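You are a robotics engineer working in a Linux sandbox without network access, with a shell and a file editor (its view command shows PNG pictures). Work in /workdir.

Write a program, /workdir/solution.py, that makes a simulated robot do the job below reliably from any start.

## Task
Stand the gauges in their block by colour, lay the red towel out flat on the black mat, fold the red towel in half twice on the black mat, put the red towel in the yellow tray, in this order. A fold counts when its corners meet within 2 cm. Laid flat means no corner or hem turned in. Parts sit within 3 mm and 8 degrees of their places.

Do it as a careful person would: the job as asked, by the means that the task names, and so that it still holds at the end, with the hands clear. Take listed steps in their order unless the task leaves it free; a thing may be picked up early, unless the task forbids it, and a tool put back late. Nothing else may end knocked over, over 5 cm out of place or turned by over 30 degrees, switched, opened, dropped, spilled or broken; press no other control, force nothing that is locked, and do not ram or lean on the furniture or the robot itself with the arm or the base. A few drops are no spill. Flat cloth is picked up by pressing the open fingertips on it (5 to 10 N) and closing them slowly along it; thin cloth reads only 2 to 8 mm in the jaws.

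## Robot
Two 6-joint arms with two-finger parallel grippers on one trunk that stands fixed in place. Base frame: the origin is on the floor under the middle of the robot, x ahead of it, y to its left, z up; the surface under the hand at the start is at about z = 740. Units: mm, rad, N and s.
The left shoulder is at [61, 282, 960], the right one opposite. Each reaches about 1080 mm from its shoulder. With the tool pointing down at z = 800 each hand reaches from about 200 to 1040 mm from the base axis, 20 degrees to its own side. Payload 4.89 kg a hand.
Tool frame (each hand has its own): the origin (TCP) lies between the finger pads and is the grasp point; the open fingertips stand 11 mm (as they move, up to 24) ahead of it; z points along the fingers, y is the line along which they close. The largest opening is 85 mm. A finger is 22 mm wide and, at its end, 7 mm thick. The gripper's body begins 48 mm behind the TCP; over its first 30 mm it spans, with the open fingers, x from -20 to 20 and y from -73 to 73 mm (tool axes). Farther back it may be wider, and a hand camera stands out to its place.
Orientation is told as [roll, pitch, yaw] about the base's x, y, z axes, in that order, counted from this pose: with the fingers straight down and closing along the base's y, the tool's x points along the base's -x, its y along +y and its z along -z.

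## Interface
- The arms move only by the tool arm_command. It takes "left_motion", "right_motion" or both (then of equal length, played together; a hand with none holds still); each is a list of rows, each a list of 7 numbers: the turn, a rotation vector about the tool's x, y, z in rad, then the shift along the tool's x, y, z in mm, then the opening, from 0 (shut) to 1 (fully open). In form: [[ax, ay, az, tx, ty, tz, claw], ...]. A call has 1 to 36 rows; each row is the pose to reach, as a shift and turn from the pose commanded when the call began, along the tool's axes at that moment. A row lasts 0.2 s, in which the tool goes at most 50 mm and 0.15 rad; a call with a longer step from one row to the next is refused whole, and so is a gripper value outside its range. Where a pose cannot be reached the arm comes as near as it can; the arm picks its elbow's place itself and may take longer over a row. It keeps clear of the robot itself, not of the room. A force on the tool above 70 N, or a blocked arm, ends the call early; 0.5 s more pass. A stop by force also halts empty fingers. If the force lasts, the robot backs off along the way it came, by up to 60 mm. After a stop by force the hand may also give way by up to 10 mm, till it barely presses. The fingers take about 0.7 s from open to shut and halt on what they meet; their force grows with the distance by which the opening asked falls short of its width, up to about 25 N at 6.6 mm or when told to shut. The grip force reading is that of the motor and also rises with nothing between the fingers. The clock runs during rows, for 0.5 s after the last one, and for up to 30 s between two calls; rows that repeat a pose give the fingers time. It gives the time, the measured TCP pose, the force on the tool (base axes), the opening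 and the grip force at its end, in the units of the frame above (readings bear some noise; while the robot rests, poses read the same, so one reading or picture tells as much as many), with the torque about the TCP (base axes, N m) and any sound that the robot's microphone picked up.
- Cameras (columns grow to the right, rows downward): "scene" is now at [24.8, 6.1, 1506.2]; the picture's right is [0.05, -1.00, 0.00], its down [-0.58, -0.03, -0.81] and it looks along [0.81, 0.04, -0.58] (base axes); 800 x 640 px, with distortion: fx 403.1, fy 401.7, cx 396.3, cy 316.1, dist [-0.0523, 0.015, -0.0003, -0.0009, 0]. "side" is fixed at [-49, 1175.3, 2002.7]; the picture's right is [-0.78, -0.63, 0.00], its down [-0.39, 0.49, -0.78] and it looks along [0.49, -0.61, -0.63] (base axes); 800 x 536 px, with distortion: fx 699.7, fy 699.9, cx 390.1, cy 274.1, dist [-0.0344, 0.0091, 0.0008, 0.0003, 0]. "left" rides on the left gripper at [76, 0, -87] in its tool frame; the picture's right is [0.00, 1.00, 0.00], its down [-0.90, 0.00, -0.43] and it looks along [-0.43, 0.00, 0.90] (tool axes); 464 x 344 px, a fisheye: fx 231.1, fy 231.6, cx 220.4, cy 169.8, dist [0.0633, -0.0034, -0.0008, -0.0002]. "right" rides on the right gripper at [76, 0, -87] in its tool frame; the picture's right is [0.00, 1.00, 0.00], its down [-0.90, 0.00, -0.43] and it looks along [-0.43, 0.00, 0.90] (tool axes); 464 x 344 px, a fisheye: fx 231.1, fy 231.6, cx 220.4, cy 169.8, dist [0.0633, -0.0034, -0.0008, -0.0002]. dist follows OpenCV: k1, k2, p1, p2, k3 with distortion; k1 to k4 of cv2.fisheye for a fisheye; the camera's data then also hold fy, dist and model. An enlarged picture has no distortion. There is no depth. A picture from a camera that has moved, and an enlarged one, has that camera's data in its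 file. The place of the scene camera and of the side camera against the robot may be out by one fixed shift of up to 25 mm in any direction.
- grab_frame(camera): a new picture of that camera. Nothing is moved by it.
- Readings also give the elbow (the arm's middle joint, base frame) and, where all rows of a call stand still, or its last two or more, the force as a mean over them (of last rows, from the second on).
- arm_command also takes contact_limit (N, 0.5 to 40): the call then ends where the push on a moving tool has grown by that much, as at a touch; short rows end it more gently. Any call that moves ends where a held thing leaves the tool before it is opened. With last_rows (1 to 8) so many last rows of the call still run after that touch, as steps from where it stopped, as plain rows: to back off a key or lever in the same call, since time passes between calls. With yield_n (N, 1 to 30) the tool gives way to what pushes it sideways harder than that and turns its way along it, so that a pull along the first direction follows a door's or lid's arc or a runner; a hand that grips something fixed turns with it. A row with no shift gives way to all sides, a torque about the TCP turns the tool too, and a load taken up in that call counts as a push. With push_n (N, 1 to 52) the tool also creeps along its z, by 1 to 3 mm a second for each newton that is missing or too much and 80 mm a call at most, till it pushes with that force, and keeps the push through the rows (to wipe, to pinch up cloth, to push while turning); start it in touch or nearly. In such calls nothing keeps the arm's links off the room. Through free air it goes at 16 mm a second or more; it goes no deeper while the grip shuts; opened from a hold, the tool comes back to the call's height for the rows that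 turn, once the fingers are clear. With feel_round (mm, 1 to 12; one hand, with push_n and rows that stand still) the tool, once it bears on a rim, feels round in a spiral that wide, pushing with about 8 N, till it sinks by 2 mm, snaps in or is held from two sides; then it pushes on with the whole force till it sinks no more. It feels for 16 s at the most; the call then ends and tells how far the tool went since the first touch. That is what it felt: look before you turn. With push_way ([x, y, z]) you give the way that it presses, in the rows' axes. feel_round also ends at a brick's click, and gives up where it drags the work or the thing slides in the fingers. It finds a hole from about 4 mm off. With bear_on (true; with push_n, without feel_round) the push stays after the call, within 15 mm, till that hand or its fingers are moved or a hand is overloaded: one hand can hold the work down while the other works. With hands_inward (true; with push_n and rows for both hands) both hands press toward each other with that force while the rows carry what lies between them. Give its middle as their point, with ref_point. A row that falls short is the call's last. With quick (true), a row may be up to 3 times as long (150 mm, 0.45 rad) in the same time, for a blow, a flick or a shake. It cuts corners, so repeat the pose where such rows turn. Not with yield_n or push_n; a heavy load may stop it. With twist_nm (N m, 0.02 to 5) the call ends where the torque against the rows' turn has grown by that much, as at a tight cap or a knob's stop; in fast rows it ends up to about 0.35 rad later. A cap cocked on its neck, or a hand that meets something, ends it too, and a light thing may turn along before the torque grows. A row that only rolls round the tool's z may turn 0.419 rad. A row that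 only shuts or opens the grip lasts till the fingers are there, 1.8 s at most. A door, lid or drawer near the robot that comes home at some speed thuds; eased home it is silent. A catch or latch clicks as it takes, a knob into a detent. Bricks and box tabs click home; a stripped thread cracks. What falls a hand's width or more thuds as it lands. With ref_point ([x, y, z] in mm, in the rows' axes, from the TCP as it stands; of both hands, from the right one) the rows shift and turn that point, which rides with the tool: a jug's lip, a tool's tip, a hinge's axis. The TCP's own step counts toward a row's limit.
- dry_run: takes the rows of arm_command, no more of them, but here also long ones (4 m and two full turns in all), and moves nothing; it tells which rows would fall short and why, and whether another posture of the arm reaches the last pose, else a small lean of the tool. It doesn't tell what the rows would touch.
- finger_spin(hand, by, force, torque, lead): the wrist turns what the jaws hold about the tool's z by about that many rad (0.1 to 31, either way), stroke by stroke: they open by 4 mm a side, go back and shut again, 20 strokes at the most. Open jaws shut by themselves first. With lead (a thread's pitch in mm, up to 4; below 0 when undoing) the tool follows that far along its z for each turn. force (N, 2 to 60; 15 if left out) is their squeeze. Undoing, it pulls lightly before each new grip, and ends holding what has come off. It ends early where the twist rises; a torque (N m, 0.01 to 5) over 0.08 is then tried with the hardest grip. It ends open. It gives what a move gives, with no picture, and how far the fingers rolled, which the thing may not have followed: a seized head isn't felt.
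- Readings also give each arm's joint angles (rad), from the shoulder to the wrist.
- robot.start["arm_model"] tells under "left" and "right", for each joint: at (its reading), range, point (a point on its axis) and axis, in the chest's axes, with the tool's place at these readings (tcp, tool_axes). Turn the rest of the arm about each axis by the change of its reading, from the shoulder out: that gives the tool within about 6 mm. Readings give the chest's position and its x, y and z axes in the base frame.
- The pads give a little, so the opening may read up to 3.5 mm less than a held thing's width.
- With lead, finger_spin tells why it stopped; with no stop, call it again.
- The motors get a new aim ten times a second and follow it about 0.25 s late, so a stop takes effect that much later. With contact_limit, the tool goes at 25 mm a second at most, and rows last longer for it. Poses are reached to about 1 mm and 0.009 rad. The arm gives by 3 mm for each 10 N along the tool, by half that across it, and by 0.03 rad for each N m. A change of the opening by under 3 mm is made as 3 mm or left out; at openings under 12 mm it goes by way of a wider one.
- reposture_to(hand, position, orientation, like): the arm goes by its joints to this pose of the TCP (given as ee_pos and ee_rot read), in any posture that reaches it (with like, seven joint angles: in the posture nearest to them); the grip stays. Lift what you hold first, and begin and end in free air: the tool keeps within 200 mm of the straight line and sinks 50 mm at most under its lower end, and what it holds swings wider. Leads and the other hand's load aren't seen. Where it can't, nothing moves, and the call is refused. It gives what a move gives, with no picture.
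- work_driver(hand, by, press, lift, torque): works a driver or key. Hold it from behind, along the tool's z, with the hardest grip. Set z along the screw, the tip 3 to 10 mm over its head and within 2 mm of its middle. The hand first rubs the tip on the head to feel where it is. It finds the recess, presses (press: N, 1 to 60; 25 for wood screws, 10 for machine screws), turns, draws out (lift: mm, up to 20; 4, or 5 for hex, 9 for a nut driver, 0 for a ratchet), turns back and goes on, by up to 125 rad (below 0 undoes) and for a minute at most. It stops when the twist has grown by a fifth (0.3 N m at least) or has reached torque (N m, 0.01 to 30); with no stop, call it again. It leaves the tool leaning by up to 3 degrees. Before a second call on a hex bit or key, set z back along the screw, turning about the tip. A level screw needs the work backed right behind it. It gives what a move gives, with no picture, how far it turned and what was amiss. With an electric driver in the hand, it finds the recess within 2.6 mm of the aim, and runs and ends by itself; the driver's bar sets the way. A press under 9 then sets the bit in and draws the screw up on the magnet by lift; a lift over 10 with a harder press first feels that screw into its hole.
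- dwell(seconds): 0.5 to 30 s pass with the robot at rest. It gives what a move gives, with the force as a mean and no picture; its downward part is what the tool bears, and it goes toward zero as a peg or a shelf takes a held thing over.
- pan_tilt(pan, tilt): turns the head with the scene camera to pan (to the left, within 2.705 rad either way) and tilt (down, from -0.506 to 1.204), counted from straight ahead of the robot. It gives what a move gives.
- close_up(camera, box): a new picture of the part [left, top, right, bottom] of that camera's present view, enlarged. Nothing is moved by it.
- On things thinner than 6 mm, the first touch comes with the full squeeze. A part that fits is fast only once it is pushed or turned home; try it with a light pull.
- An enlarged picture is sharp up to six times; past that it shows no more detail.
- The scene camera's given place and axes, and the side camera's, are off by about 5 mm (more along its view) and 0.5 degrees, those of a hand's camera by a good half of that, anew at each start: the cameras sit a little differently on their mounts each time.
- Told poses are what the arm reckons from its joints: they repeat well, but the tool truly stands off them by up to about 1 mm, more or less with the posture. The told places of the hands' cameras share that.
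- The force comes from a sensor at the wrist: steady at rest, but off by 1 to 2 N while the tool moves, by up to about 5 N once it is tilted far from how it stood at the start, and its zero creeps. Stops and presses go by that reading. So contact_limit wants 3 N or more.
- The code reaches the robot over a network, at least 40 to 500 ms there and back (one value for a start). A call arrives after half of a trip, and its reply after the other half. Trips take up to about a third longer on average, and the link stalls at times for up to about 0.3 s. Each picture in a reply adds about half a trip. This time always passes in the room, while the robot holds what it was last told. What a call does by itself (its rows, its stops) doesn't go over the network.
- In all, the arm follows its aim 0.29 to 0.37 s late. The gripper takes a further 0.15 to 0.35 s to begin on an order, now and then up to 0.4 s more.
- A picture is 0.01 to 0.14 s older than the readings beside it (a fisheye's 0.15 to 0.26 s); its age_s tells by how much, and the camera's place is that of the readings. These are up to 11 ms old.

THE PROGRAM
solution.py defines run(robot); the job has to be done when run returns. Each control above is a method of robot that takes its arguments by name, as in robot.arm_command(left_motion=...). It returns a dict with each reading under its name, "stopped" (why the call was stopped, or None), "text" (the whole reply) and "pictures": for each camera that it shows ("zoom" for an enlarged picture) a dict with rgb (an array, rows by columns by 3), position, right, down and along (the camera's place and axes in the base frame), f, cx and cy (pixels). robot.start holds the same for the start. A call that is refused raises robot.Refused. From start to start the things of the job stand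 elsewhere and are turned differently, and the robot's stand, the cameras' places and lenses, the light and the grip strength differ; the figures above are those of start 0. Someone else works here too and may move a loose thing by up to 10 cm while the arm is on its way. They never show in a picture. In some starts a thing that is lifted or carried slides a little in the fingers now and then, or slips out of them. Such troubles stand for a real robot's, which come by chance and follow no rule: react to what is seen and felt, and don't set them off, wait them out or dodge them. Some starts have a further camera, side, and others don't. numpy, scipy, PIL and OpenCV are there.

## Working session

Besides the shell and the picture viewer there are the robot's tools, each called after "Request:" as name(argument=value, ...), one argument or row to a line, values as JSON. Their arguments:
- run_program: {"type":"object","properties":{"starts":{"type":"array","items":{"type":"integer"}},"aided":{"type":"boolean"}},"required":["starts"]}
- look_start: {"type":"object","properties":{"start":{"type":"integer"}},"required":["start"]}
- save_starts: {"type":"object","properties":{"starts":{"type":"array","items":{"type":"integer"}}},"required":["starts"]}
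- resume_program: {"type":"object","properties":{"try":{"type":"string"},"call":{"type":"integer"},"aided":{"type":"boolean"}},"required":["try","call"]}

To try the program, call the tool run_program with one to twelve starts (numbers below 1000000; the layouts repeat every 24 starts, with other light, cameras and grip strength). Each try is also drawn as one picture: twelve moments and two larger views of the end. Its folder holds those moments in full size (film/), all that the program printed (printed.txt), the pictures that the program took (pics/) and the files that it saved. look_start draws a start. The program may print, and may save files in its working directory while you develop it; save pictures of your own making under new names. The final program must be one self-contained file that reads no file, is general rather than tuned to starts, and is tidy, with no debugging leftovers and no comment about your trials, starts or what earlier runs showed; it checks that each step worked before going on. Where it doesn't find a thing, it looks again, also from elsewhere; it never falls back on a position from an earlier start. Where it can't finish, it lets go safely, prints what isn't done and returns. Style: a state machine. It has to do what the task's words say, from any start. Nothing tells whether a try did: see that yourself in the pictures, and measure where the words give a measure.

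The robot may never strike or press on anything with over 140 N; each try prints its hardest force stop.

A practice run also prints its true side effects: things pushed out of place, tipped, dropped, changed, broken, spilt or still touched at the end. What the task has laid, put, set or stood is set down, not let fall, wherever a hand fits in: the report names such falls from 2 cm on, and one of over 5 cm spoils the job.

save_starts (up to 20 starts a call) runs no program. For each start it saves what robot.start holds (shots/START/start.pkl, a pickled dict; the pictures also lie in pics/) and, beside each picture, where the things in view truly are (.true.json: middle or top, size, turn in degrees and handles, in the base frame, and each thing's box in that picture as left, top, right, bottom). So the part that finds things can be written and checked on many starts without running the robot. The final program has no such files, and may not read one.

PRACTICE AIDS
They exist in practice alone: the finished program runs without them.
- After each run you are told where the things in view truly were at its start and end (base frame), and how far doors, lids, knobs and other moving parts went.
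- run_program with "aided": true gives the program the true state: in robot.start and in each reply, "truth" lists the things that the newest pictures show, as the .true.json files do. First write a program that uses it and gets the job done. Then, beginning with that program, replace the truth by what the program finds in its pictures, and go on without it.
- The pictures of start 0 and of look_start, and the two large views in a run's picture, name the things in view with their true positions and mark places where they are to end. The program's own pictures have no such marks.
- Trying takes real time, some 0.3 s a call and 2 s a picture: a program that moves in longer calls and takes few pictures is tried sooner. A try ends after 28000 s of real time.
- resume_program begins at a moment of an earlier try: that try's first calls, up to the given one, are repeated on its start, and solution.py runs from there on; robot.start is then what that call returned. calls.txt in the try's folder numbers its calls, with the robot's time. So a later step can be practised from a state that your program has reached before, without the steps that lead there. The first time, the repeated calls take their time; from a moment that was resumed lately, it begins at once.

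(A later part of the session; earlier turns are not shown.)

View /workdir/dev/v.png

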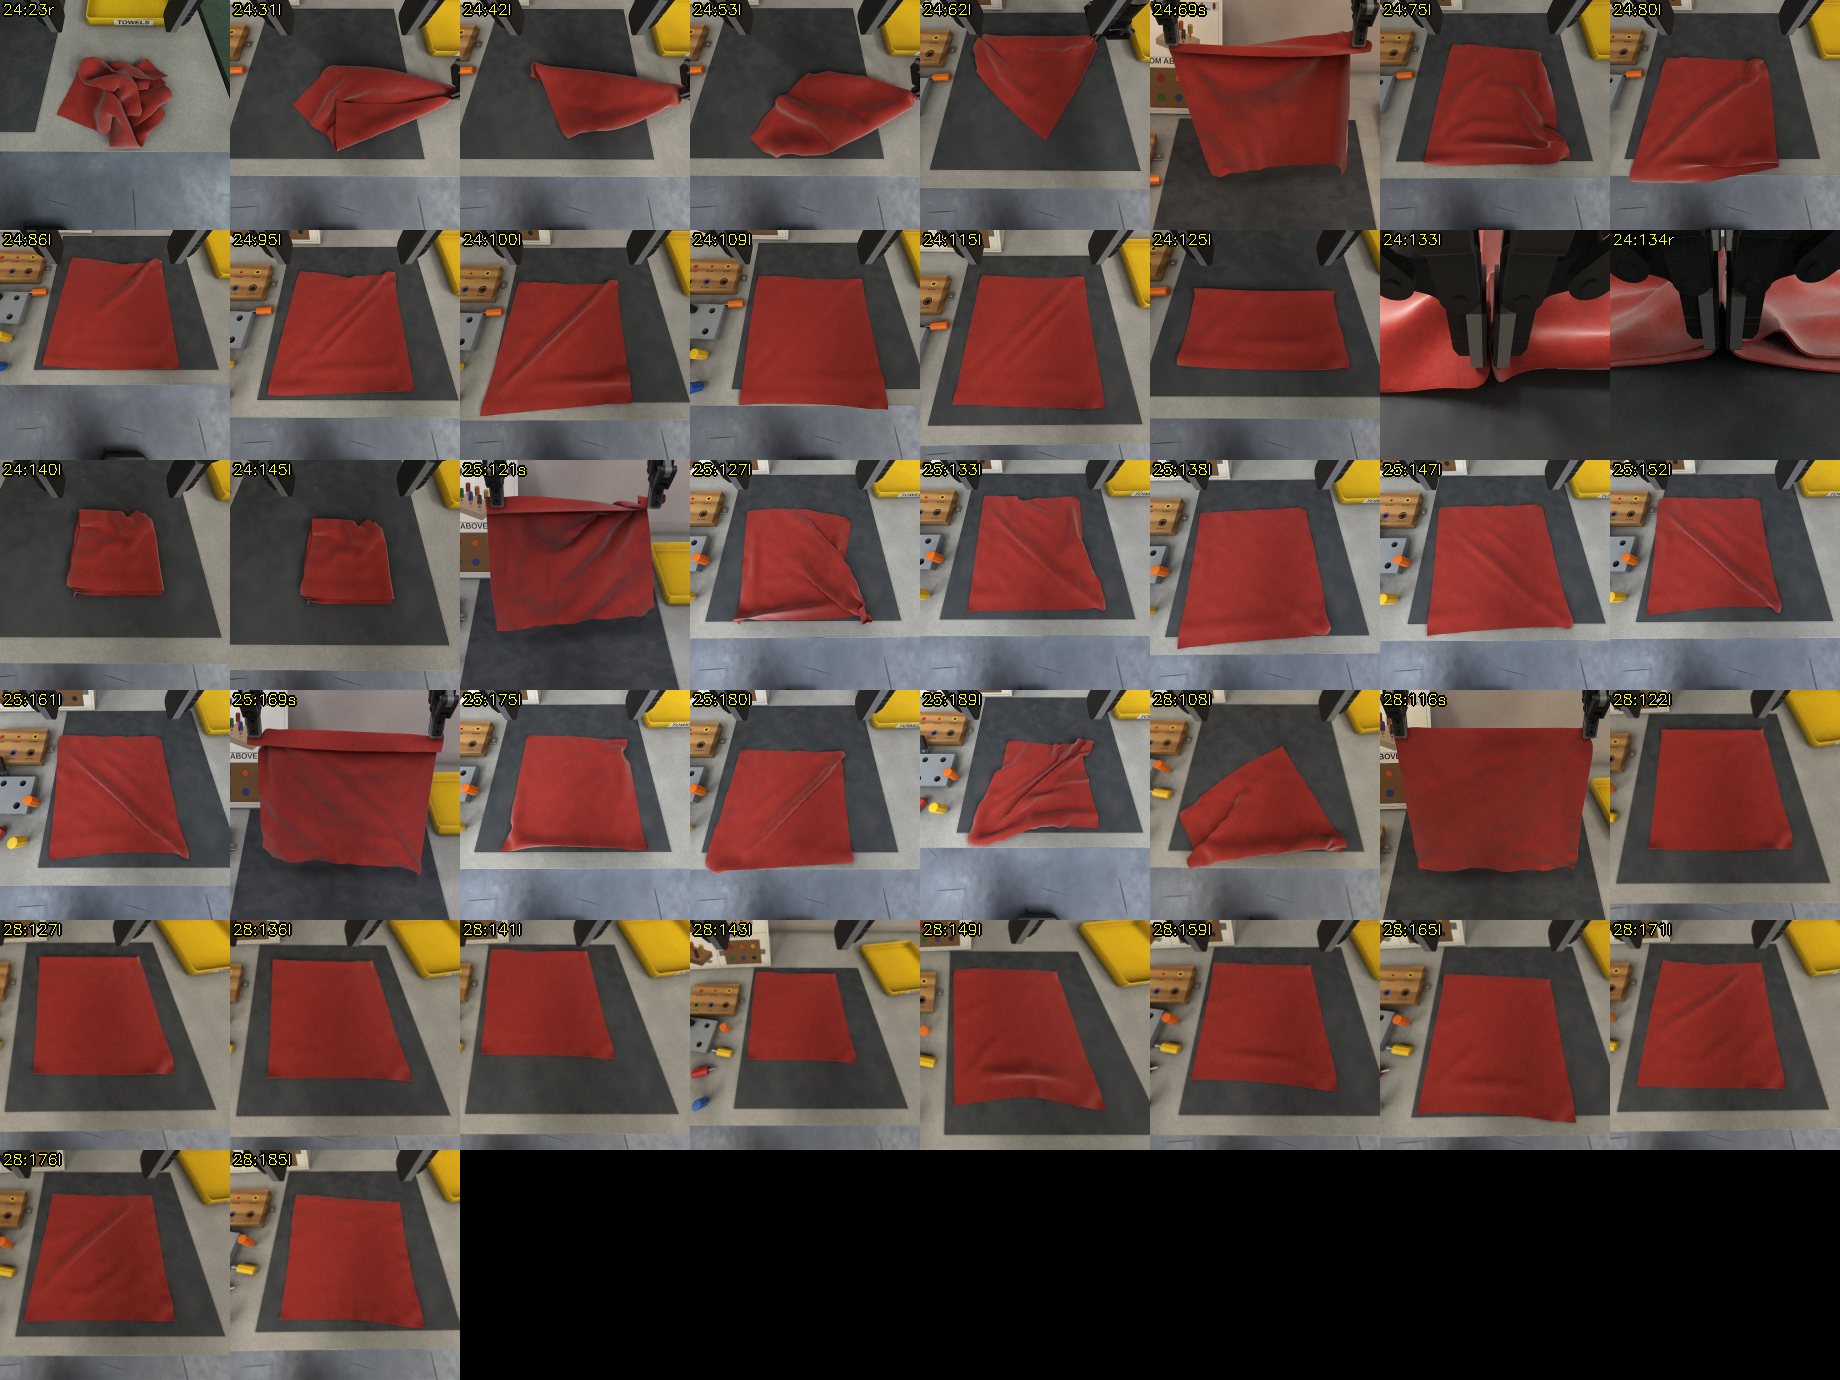

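```bash
cd /workdir; wc -l src/*.py; ls; ls dev
```

```text
  420 src/10_base.py
  286 src/20_gauge_vision.py
  398 src/30_gauge_work.py
  155 src/40_towel_vision.py
  196 src/50_towel_work.py
  332 src/55_towel_work.py
  145 src/60_job.py
   43 src/dev_hook.py
    6 src/y1.py
 1981 total
__pycache__
dev
pics
runs
shots
solution.py
src
start0
b1.py
b2.py
b3.py
build.sh
c1.py
calls.py
cat.py
g1.py
g2.py
geo.py
lg.sh
m0.png
m1.png
m1.py
m2.py
m3.py
p1.py
recs.py
sl.py
strip.py
t1.py
tl.sh
truths.txt
v.png
```

```bash
cd /workdir; cat src/10_base.py
```

```text
import numpy as np
import cv2
from scipy import ndimage, optimize
from scipy.spatial.transform import Rotation

TABLE = 740.0
HANDS = ("left", "right")
SIDE = {"left": 1.0, "right": -1.0}
UP = np.array([0.0, 0.0, 1.0])
TOOL_DOWN = np.diag([-1.0, 1.0, -1.0])
FULL_OPEN = 85.0
CAMERA = np.array([76.0, 0.0, -87.0])
CAMERA_AXES = np.array([[0.0, -0.902, -0.4317], [1.0, 0.0, 0.0], [0.0, -0.4317, 0.902]])
HOLD = (None, None, None)

# Hue, its spread, and the saturations between which a pixel begins to count.
HUES = {"red": (1, 8, 0.2, 0.55), "orange": (23, 4.5, 0.35, 0.68), "yellow": (48, 6, 0.25, 0.6),
        "green": (135, 20, 0.15, 0.45), "blue": (222, 14, 0.25, 0.52), "wood": (32.5, 5, 0.25, 0.42),
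        "stand": (215, 35, 0.03, 0.08), "towel": (1, 12, 0.08, 0.42)}


class Failed(Exception):
    """A step that could not be brought to its end."""


class Retry(Exception):
    """Something was not as expected: look again and choose anew."""


# ---------------------------------------------------------------- geometry

def vec(*parts):
    return np.hstack(parts).astype(float)


def unit(v):
    v = np.asarray(v, float)
    return v / (np.linalg.norm(v, axis=-1, keepdims=True) + 1e-12)


def norm(v):
    return np.linalg.norm(v, axis=-1)


def wrap(angle, period=2 * np.pi):
    return (angle + period / 2) % period - period / 2


def heading(v):
    return float(np.arctan2(v[1], v[0]))


def way(angle):
    return np.array([np.cos(angle), np.sin(angle), 0.0])


def turn(axis, angle):
    return Rotation.from_rotvec(np.asarray(axis, float) * angle).as_matrix()


def turn_between(a, b):
    return Rotation.from_matrix(a.T @ b).as_rotvec()


def tool(yaw=0.0, lean=0.0):
    """Tool axes: turned by yaw, the fingers leaning by lean towards the heading yaw."""
    return turn(UP, yaw) @ turn([0, 1, 0], -lean) @ TOOL_DOWN


def split(axes):
    """Tool axes as a yaw and a swing (a rotation vector) away from straight down."""
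    pivot = np.cross(-UP, axes[:, 2])
    swing = unit(pivot) * np.arctan2(norm(pivot), -axes[2, 2])
    return heading(-(turn(swing, -1) @ axes)[:, 0]), swing


def tip_ahead(width):
    """How far the fingertips stand ahead of the TCP at this opening."""
    sine = -0.096 + width / 114.3
    return 11.0 + 57.15 * (np.sqrt(1 - sine ** 2) - 0.766)


def arm_posture(hand, place, axes):
    """The arm's heading, the reach that it has to spare (mm), and the places of its wrist joints."""
    base = vec(60, 420 * SIDE[hand], 960)
    wrist = place - 242 * axes[:, 2]
    out = (wrist - base)[:2]
    bearing = heading(out) + np.arcsin(np.clip(134 * SIDE[hand] / norm(out), -1, 1))
    across = way(bearing + np.pi / 2)
    link = unit(np.cross(axes[:, 2], across))
    joint = wrist - 100 * link
    stretch = np.hypot((joint - base) @ way(bearing), joint[2] - base[2])
    roll = np.arctan2(link @ axes[:, 1], -link @ axes[:, 0])
    spare = min(816 - stretch, stretch - 200, (3.03 - abs(roll)) * 300, (0.92 - abs(axes[:, 2] @ across)) * 500)
    return bearing, spare, np.array([wrist, joint, joint + across * SIDE[hand] * 127])


def spare_reach(hand, place, axes):
    return arm_posture(hand, place, axes)[1]


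def within_reach(hand, place, axes):
    """The place, drawn towards the shoulder as far as the arm's length demands."""
    inwards = unit(vec((60, 420 * SIDE[hand]) - place[:2], 0))
    for _ in range(40):
        if spare_reach(hand, place, axes) > 3 or spare_reach(hand, place + inwards, axes) <= spare_reach(hand, place, axes):
            break
        place = place + inwards * 4
    return place


def hand_points(width):
    """Points on the skin of the gripper and its camera, in the tool frame."""
    tip, inner, points = tip_ahead(width), width / 2, []
    for back in (0, 5, 10, 15, 20, 26, 32, 38, 46, 54, 62):
        outer = np.interp(back, (0, 18, 38, 66), (inner + 7.5, inner + 9, inner + 16, 70))
        half = np.interp(back, (20, 38, 54), (11, 14, 20))
        for y in np.linspace(inner, outer, 2 + int((outer - inner) / 14)):
            points += [(x, y * s, tip - back) for x in np.linspace(-half, half, 5) for s in (1, -1)]
    points += [(x, y, z) for x in (-20, 0, 20) for y in np.linspace(-73, 73, 13) for z in (-48, -63, -78)]
    points += [way(a) * 43 + UP * z for a in np.arange(16) * np.pi / 8 for z in range(-80, -200, -20)]
    points += [CAMERA + (x, y, z) for x in (-36, -18, 0, 20) for y in (-20, 0, 20) for z in (-24, -8, 10)]
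    return np.array(points, float)


# ---------------------------------------------------------------- cameras

class Picture:
    """A picture with its camera model."""

    def __init__(self, data):
        self.rgb = np.ascontiguousarray(data["rgb"])
        self.place = np.array(data["position"], float)
        axes = np.array([data["right"], data["down"], data["along"]], float).T
        u, _, vt = np.linalg.svd(axes)
        self.axes = u @ vt
        self.focal = np.array([data["f"], data.get("fy", data["f"])], float)
        self.centre = np.array([data["cx"], data["cy"]], float)
        self.model = data.get("model") if data.get("dist") is not None else None
        self.dist = np.array(data["dist"], float) if self.model else None
        self.size = np.array(self.rgb.shape[1::-1])
        self.told = (self.place, self.axes)
        self.white = np.full(3, 140.0)
        self.fingers = np.zeros(self.rgb.shape[:2], np.float32)
        self.maps = {}

    def mount(self, offset):
        """Correct the told pose by a shift and a turn in the camera's own axes."""
        place, axes = self.told
        self.place = place + axes @ offset[:3]
        self.axes = axes @ Rotation.from_rotvec(offset[3:]).as_matrix()
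        return self

    def mark_fingers(self, place, axes, width):
        """Note which pixels of a hand camera's picture show that hand's own fingers."""
        points = hand_points(width)
        for side in (1, -1):
            finger = points[(points[:, 1] * side > 0) & (points[:, 2] > -47)] * [1.1, 1.02, 1] + UP
            for part in (finger[finger[:, 2] > -12], finger[finger[:, 2] < 0]):
                part = part @ axes.T + place
                part = part[unit(part - self.place) @ self.axes[:, 2] > 0.1]
                if len(part):
                    cv2.fillConvexPoly(self.fingers, cv2.convexHull(self.pixel(part).astype(np.int32)), 1.0)

    def pixel(self, points):
        x, y, z = np.moveaxis((np.asarray(points, float) - self.place) @ self.axes, -1, 0)
        if self.model == "fisheye":
            r = np.hypot(x, y) + 1e-9
            t = np.arctan2(r, z)
            scale = t * np.polyval(vec(self.dist[::-1], 1), t * t) / r
            u, v = x * scale, y * scale
        else:
            z = np.maximum(z, 1e-3)
            u, v = x / z, y / z
            if self.model:
                k1, k2, p1, p2, k3 = self.dist
                r2 = u * u + v * v
                s = 1 + r2 * (k1 + r2 * (k2 + r2 * k3))
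                u, v = (u * s + 2 * p1 * u * v + p2 * (r2 + 2 * u * u),
                        v * s + p1 * (r2 + 2 * v * v) + 2 * p2 * u * v)
        return np.stack([u, v], -1) * self.focal + self.centre

    def ray(self, pixels):
        pixels = np.asarray(pixels, float)
        flat = (pixels.reshape(-1, 2) - self.centre) / self.focal
        if self.model == "fisheye":
            bent = norm(flat) + 1e-9
            t = bent.copy()
            for _ in range(12):
                t = bent / np.polyval(vec(self.dist[::-1], 1), t * t)
            rays = np.c_[flat * (np.sin(t) / bent)[:, None], np.cos(t)]
        else:
            if self.model:
                flat = cv2.undistortPoints(flat[:, None], np.eye(3), self.dist)[:, 0]
            rays = unit(np.c_[flat, np.ones(len(flat))])
        return (rays @ self.axes.T).reshape(pixels.shape[:-1] + (3,))

    def on_level(self, pixels, z):
        rays = self.ray(pixels)
        return self.place + rays * ((z - self.place[2]) / np.minimum(rays[..., 2:], -1e-3))

    def shows(self, points, margin=0):
        at = self.pixel(points)
        return np.all((at >= margin) & (at <= self.size - 1 - margin), axis=-1)

    def read(self, image, points, outside=0.0):
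        """The values of an image of this picture's size at points of the room."""
        at = self.pixel(points).astype(np.float32)
        flat = at.reshape(-1, 2)
        padded = np.pad(flat, ((0, -len(flat) % 256), (0, 0))).reshape(-1, 256, 2)
        values = cv2.remap(image, padded, None, cv2.INTER_LINEAR,
                           borderMode=cv2.BORDER_CONSTANT, borderValue=[outside] * 4)
        return values.reshape((-1,) + image.shape[2:])[:len(flat)].reshape(at.shape[:-1] + image.shape[2:])

    def likeness(self, name):
        """For each pixel, from 0 to 1, how well it fits a named colour."""
        if "hsv" not in self.maps:
            balanced = cv2.GaussianBlur((self.rgb / self.white).astype(np.float32), (0, 0), 0.8)
            self.maps["hsv"] = cv2.split(cv2.cvtColor(balanced, cv2.COLOR_RGB2HSV))
        if name not in self.maps:
            hue, saturation, value = self.maps["hsv"]
            if name == "black":
                fit = ramp(np.log(value + 0.02), np.log(0.8), np.log(0.28)) * ramp(saturation, 0.5, 0.3)
                fit = fit * (1 - self.fingers)
            elif name == "mat":
                fit = ramp(value, 0.75, 0.6) * ramp(saturation, 0.4, 0.25)
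            else:
                middle, spread, pale, full = HUES[name]
                fit = (ramp(abs(wrap(hue - middle, 360)), 1.7 * spread, spread)
                       * ramp(saturation, pale, full) * ramp(value, 0.1, 0.2))
                if name == "stand":
                    fit = fit * ramp(value, 0.65, 0.8) * ramp(saturation, 0.35, 0.25)
            self.maps[name] = fit.astype(np.float32)
        return self.maps[name]


def ramp(x, zero, one):
    return np.clip((x - zero) / (one - zero), 0, 1)


def level_grid(low, high, step, z):
    """Points on a level; rows run along x and columns along y."""
    x, y = np.meshgrid(np.arange(low[0], high[0], step), np.arange(low[1], high[1], step), indexing="ij")
    return np.stack([x, y, np.full_like(x, z, dtype=float)], -1)


def find_edges(view, image, points, normals, reach):
    """How far along each normal the image falls off most steeply, and by how much."""
    steps = np.linspace(-reach, reach, 33)
    profiles = view.read(image, points[:, None] + normals[:, None] * steps[:, None], np.nan)
    fall = np.nan_to_num(-ndimage.gaussian_filter1d(profiles, 1.3, axis=1, order=1, mode="nearest"))
    best = np.clip((fall * (1 - 0.6 * (steps / reach) ** 2)).argmax(1), 1, 31)
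    before, peak, after = (fall[np.arange(len(best)), best + k] for k in (-1, 0, 1))
    between = np.clip(0.5 * (after - before) / np.maximum(2 * peak - before - after, 1e-6), -1, 1)
    strength = np.clip(peak * max(3.3, 16.0 / reach), 0, 1)
    return steps[best] + between * reach / 16, strength


def solve_robustly(slopes, misses, weights, scale, damping):
    """Least squares in which misses far beyond scale count for little."""
    change, trust = np.zeros(slopes.shape[1]), weights
    for _ in range(5):
        change = np.linalg.solve(slopes.T @ (slopes * trust[:, None]) + np.diag(damping),
                                 slopes.T @ (trust * misses))
        trust = weights / (1 + ((misses - slopes @ change) / scale) ** 2) ** 2
    return change, trust


# ---------------------------------------------------------------- the robot

class Rig:
    """The robot, moved by poses in the base frame."""

    def __init__(self, robot):
        self.robot = robot
        self.now = dict(robot.start)
        self.views = {name: Picture(data) for name, data in robot.start["pictures"].items()}
        self.seat = {name: np.zeros(6) for name in self.views}
        self.white = {name: np.full(3, 140.0) for name in self.views}
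        self.aim = {h: self.measured(h) for h in HANDS}
        self.opening = {h: min(FULL_OPEN, self.width(h)) for h in HANDS}

    def call(self, control, **arguments):
        reply = getattr(self.robot, control)(**arguments)
        self.now.update({k: v for k, v in reply.items() if k != "pictures"})
        return reply

    def measured(self, hand):
        axes = Rotation.from_euler("xyz", self.now[hand + "_ee_rot"]).as_matrix() @ TOOL_DOWN
        return np.array(self.now[hand + "_ee_pos"], float), axes

    def width(self, hand):
        return float(self.now[hand + "_grip_width"])

    def force(self, hand):
        return np.array(self.now[hand + "_wrist_force"], float)

    def joints(self, hand):
        return np.array(self.now[hand + "_joint angles"], float)

    def rows(self, paths, step, settle=0):
        """Cut paths of (place, axes, opening) into poses a row apart, in step for both hands."""
        last = {h: (*self.aim[h], self.opening[h]) for h in paths}
        poses = {h: [] for h in paths}
        for i in range(max(len(path) for path in paths.values())):
            goal, turns, count = {}, {}, 1
            for h, path in paths.items():
                given = path[min(i, len(path) - 1)]
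                place, axes, opening = (old if new is None else new for old, new in zip(last[h], given))
                goal[h] = (place if given[0] is None else within_reach(h, place, axes), axes, opening)
                turns[h] = []
                for place, axes, _ in (last[h], goal[h]):
                    yaw, swing = split(axes)
                    bearing = arm_posture(h, place, axes)[0]
                    turns[h].append(vec(bearing + wrap(yaw - bearing), swing))
                change = turns[h][1] - turns[h][0]
                count = max(count, norm(goal[h][0] - last[h][0]) / step,
                            (abs(change[0]) + norm(change[1:])) / 0.145)
            count = int(np.ceil(count - 1e-6))
            for h in paths:
                (p0, _, w0), (p1, _, w1), (t0, t1) = last[h], goal[h], turns[h]
                for share in np.arange(1, count + 1) / count:
                    t = t0 + (t1 - t0) * share
                    poses[h].append((p0 + (p1 - p0) * share, turn(t[1:], 1) @ tool(t[0]),
                                     w0 + (w1 - w0) * share))
            last = goal
        return {h: p + p[-1:] * settle for h, p in poses.items()}

    def play(self, poses, **options):
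        """Send poses as rows; stop at the first call that ends early."""
        total = len(next(iter(poses.values())))
        for first in range(0, total, 36):
            motions = {}
            for h, track in poses.items():
                place, axes = self.aim[h]
                motions[h + "_motion"] = [
                    vec(turn_between(axes, a), axes.T @ (p - place),
                        np.clip(w / FULL_OPEN, 0, 1)).tolist()
                    for p, a, w in track[first:first + 36]]
            reply = self.call("arm_command", **motions, **options)
            for h, track in poses.items():
                place, axes, self.opening[h] = track[first:first + 36][-1]
                got, got_axes = self.measured(h)
                strayed = norm(got - place) > 2.5 or norm(turn_between(axes, got_axes)) > 0.02
                self.aim[h] = (got, got_axes) if strayed or reply["stopped"] else (place, axes)
            if reply["stopped"]:
                break
        return reply

    def move(self, paths, step=48.0, settle=0, **options):
        return self.play(self.rows(paths, step, settle), **options)

    def go(self, hand, place=None, axes=None, opening=None, **options):
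        return self.move({hand: [(place, axes, opening)]}, **options)

    def trim(self, hand, place, axes):
        """Come to a pose as exactly as the readings tell."""
        self.go(hand, place, axes, step=15, settle=2)
        if norm(self.measured(hand)[0] - place) > 0.4:
            self.aim[hand] = self.measured(hand)
            self.go(hand, place, axes, step=15, settle=2)

    def travel(self, hand, place, axes, opening=None, height=890.0, settle=1):
        """Go to a pose by way of a safe height."""
        here = self.aim[hand][0]
        path = []
        if here[2] < height - 1:
            path += [(vec(here[:2], height), None, None)] * 2
        path.append((vec(place[:2], max(place[2], height)), axes, opening))
        if place[2] < height - 1:
            path += [HOLD, HOLD, (place, axes, opening)]
        return self.move({hand: path}, settle=settle)

    def squeeze(self, hand, opening, rows=5):
        return self.move({hand: [(None, None, opening)]}, settle=rows)

    def develop(self, camera, data):
        view = Picture(data).mount(self.seat[camera])
        view.white = self.white[camera]
        if camera in HANDS:
            view.mark_fingers(*self.measured(camera), self.width(camera))
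        return view

    def look(self, camera):
        self.views[camera] = self.develop(camera, self.call("grab_frame", camera=camera)["pictures"][camera])
        return self.views[camera]

    def zoom(self, camera, points, margin=4):
        """An enlarged picture of these points of the room."""
        lens = self.views[camera]
        if camera in HANDS:
            place, axes = self.measured(camera)
            lens.told = (place + axes @ CAMERA, axes @ CAMERA_AXES)
            lens.mount(self.seat[camera])
        at = lens.pixel(points)
        low = np.clip(at.min(0) - margin, 0, lens.size - 41)
        high = np.clip(at.max(0) + margin, low + 40, lens.size - 1)
        box = [int(b) for b in vec(low, high)]
        return self.develop(camera, self.call("close_up", camera=camera, box=box)["pictures"]["zoom"])

    def balance(self, camera, view, low, high):
        """Take the bare table top in this picture as grey."""
        grid = level_grid(low, high, 6, TABLE).reshape(-1, 3)
        colours = view.read(view.rgb, grid[view.shows(grid)]).astype(float)
        colours = colours[colours.min(1) > 0.72 * colours.max(1)]
        if len(colours) > 50:
            bright = colours.sum(1)
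            self.white[camera] = np.median(colours[bright > 0.75 * np.percentile(bright, 85)], axis=0)
        view.white, view.maps = self.white[camera], {}


def viewpoint(target, distance, yaw=0.0, slant=0.0):
    """The tool pose from which its camera sees the target, clear of the fingers, at this slant."""
    axes = tool(yaw, slant - 0.2)
    sight = turn(UP, yaw) @ vec(np.sin(slant), 0, -np.cos(slant))
    return target - sight * distance - axes @ CAMERA, axes


def box_around(centre, half):
    return np.array([centre + np.array([x, y, z]) * half for x in (-1, 1) for y in (-1, 1) for z in (-1, 1)])
```

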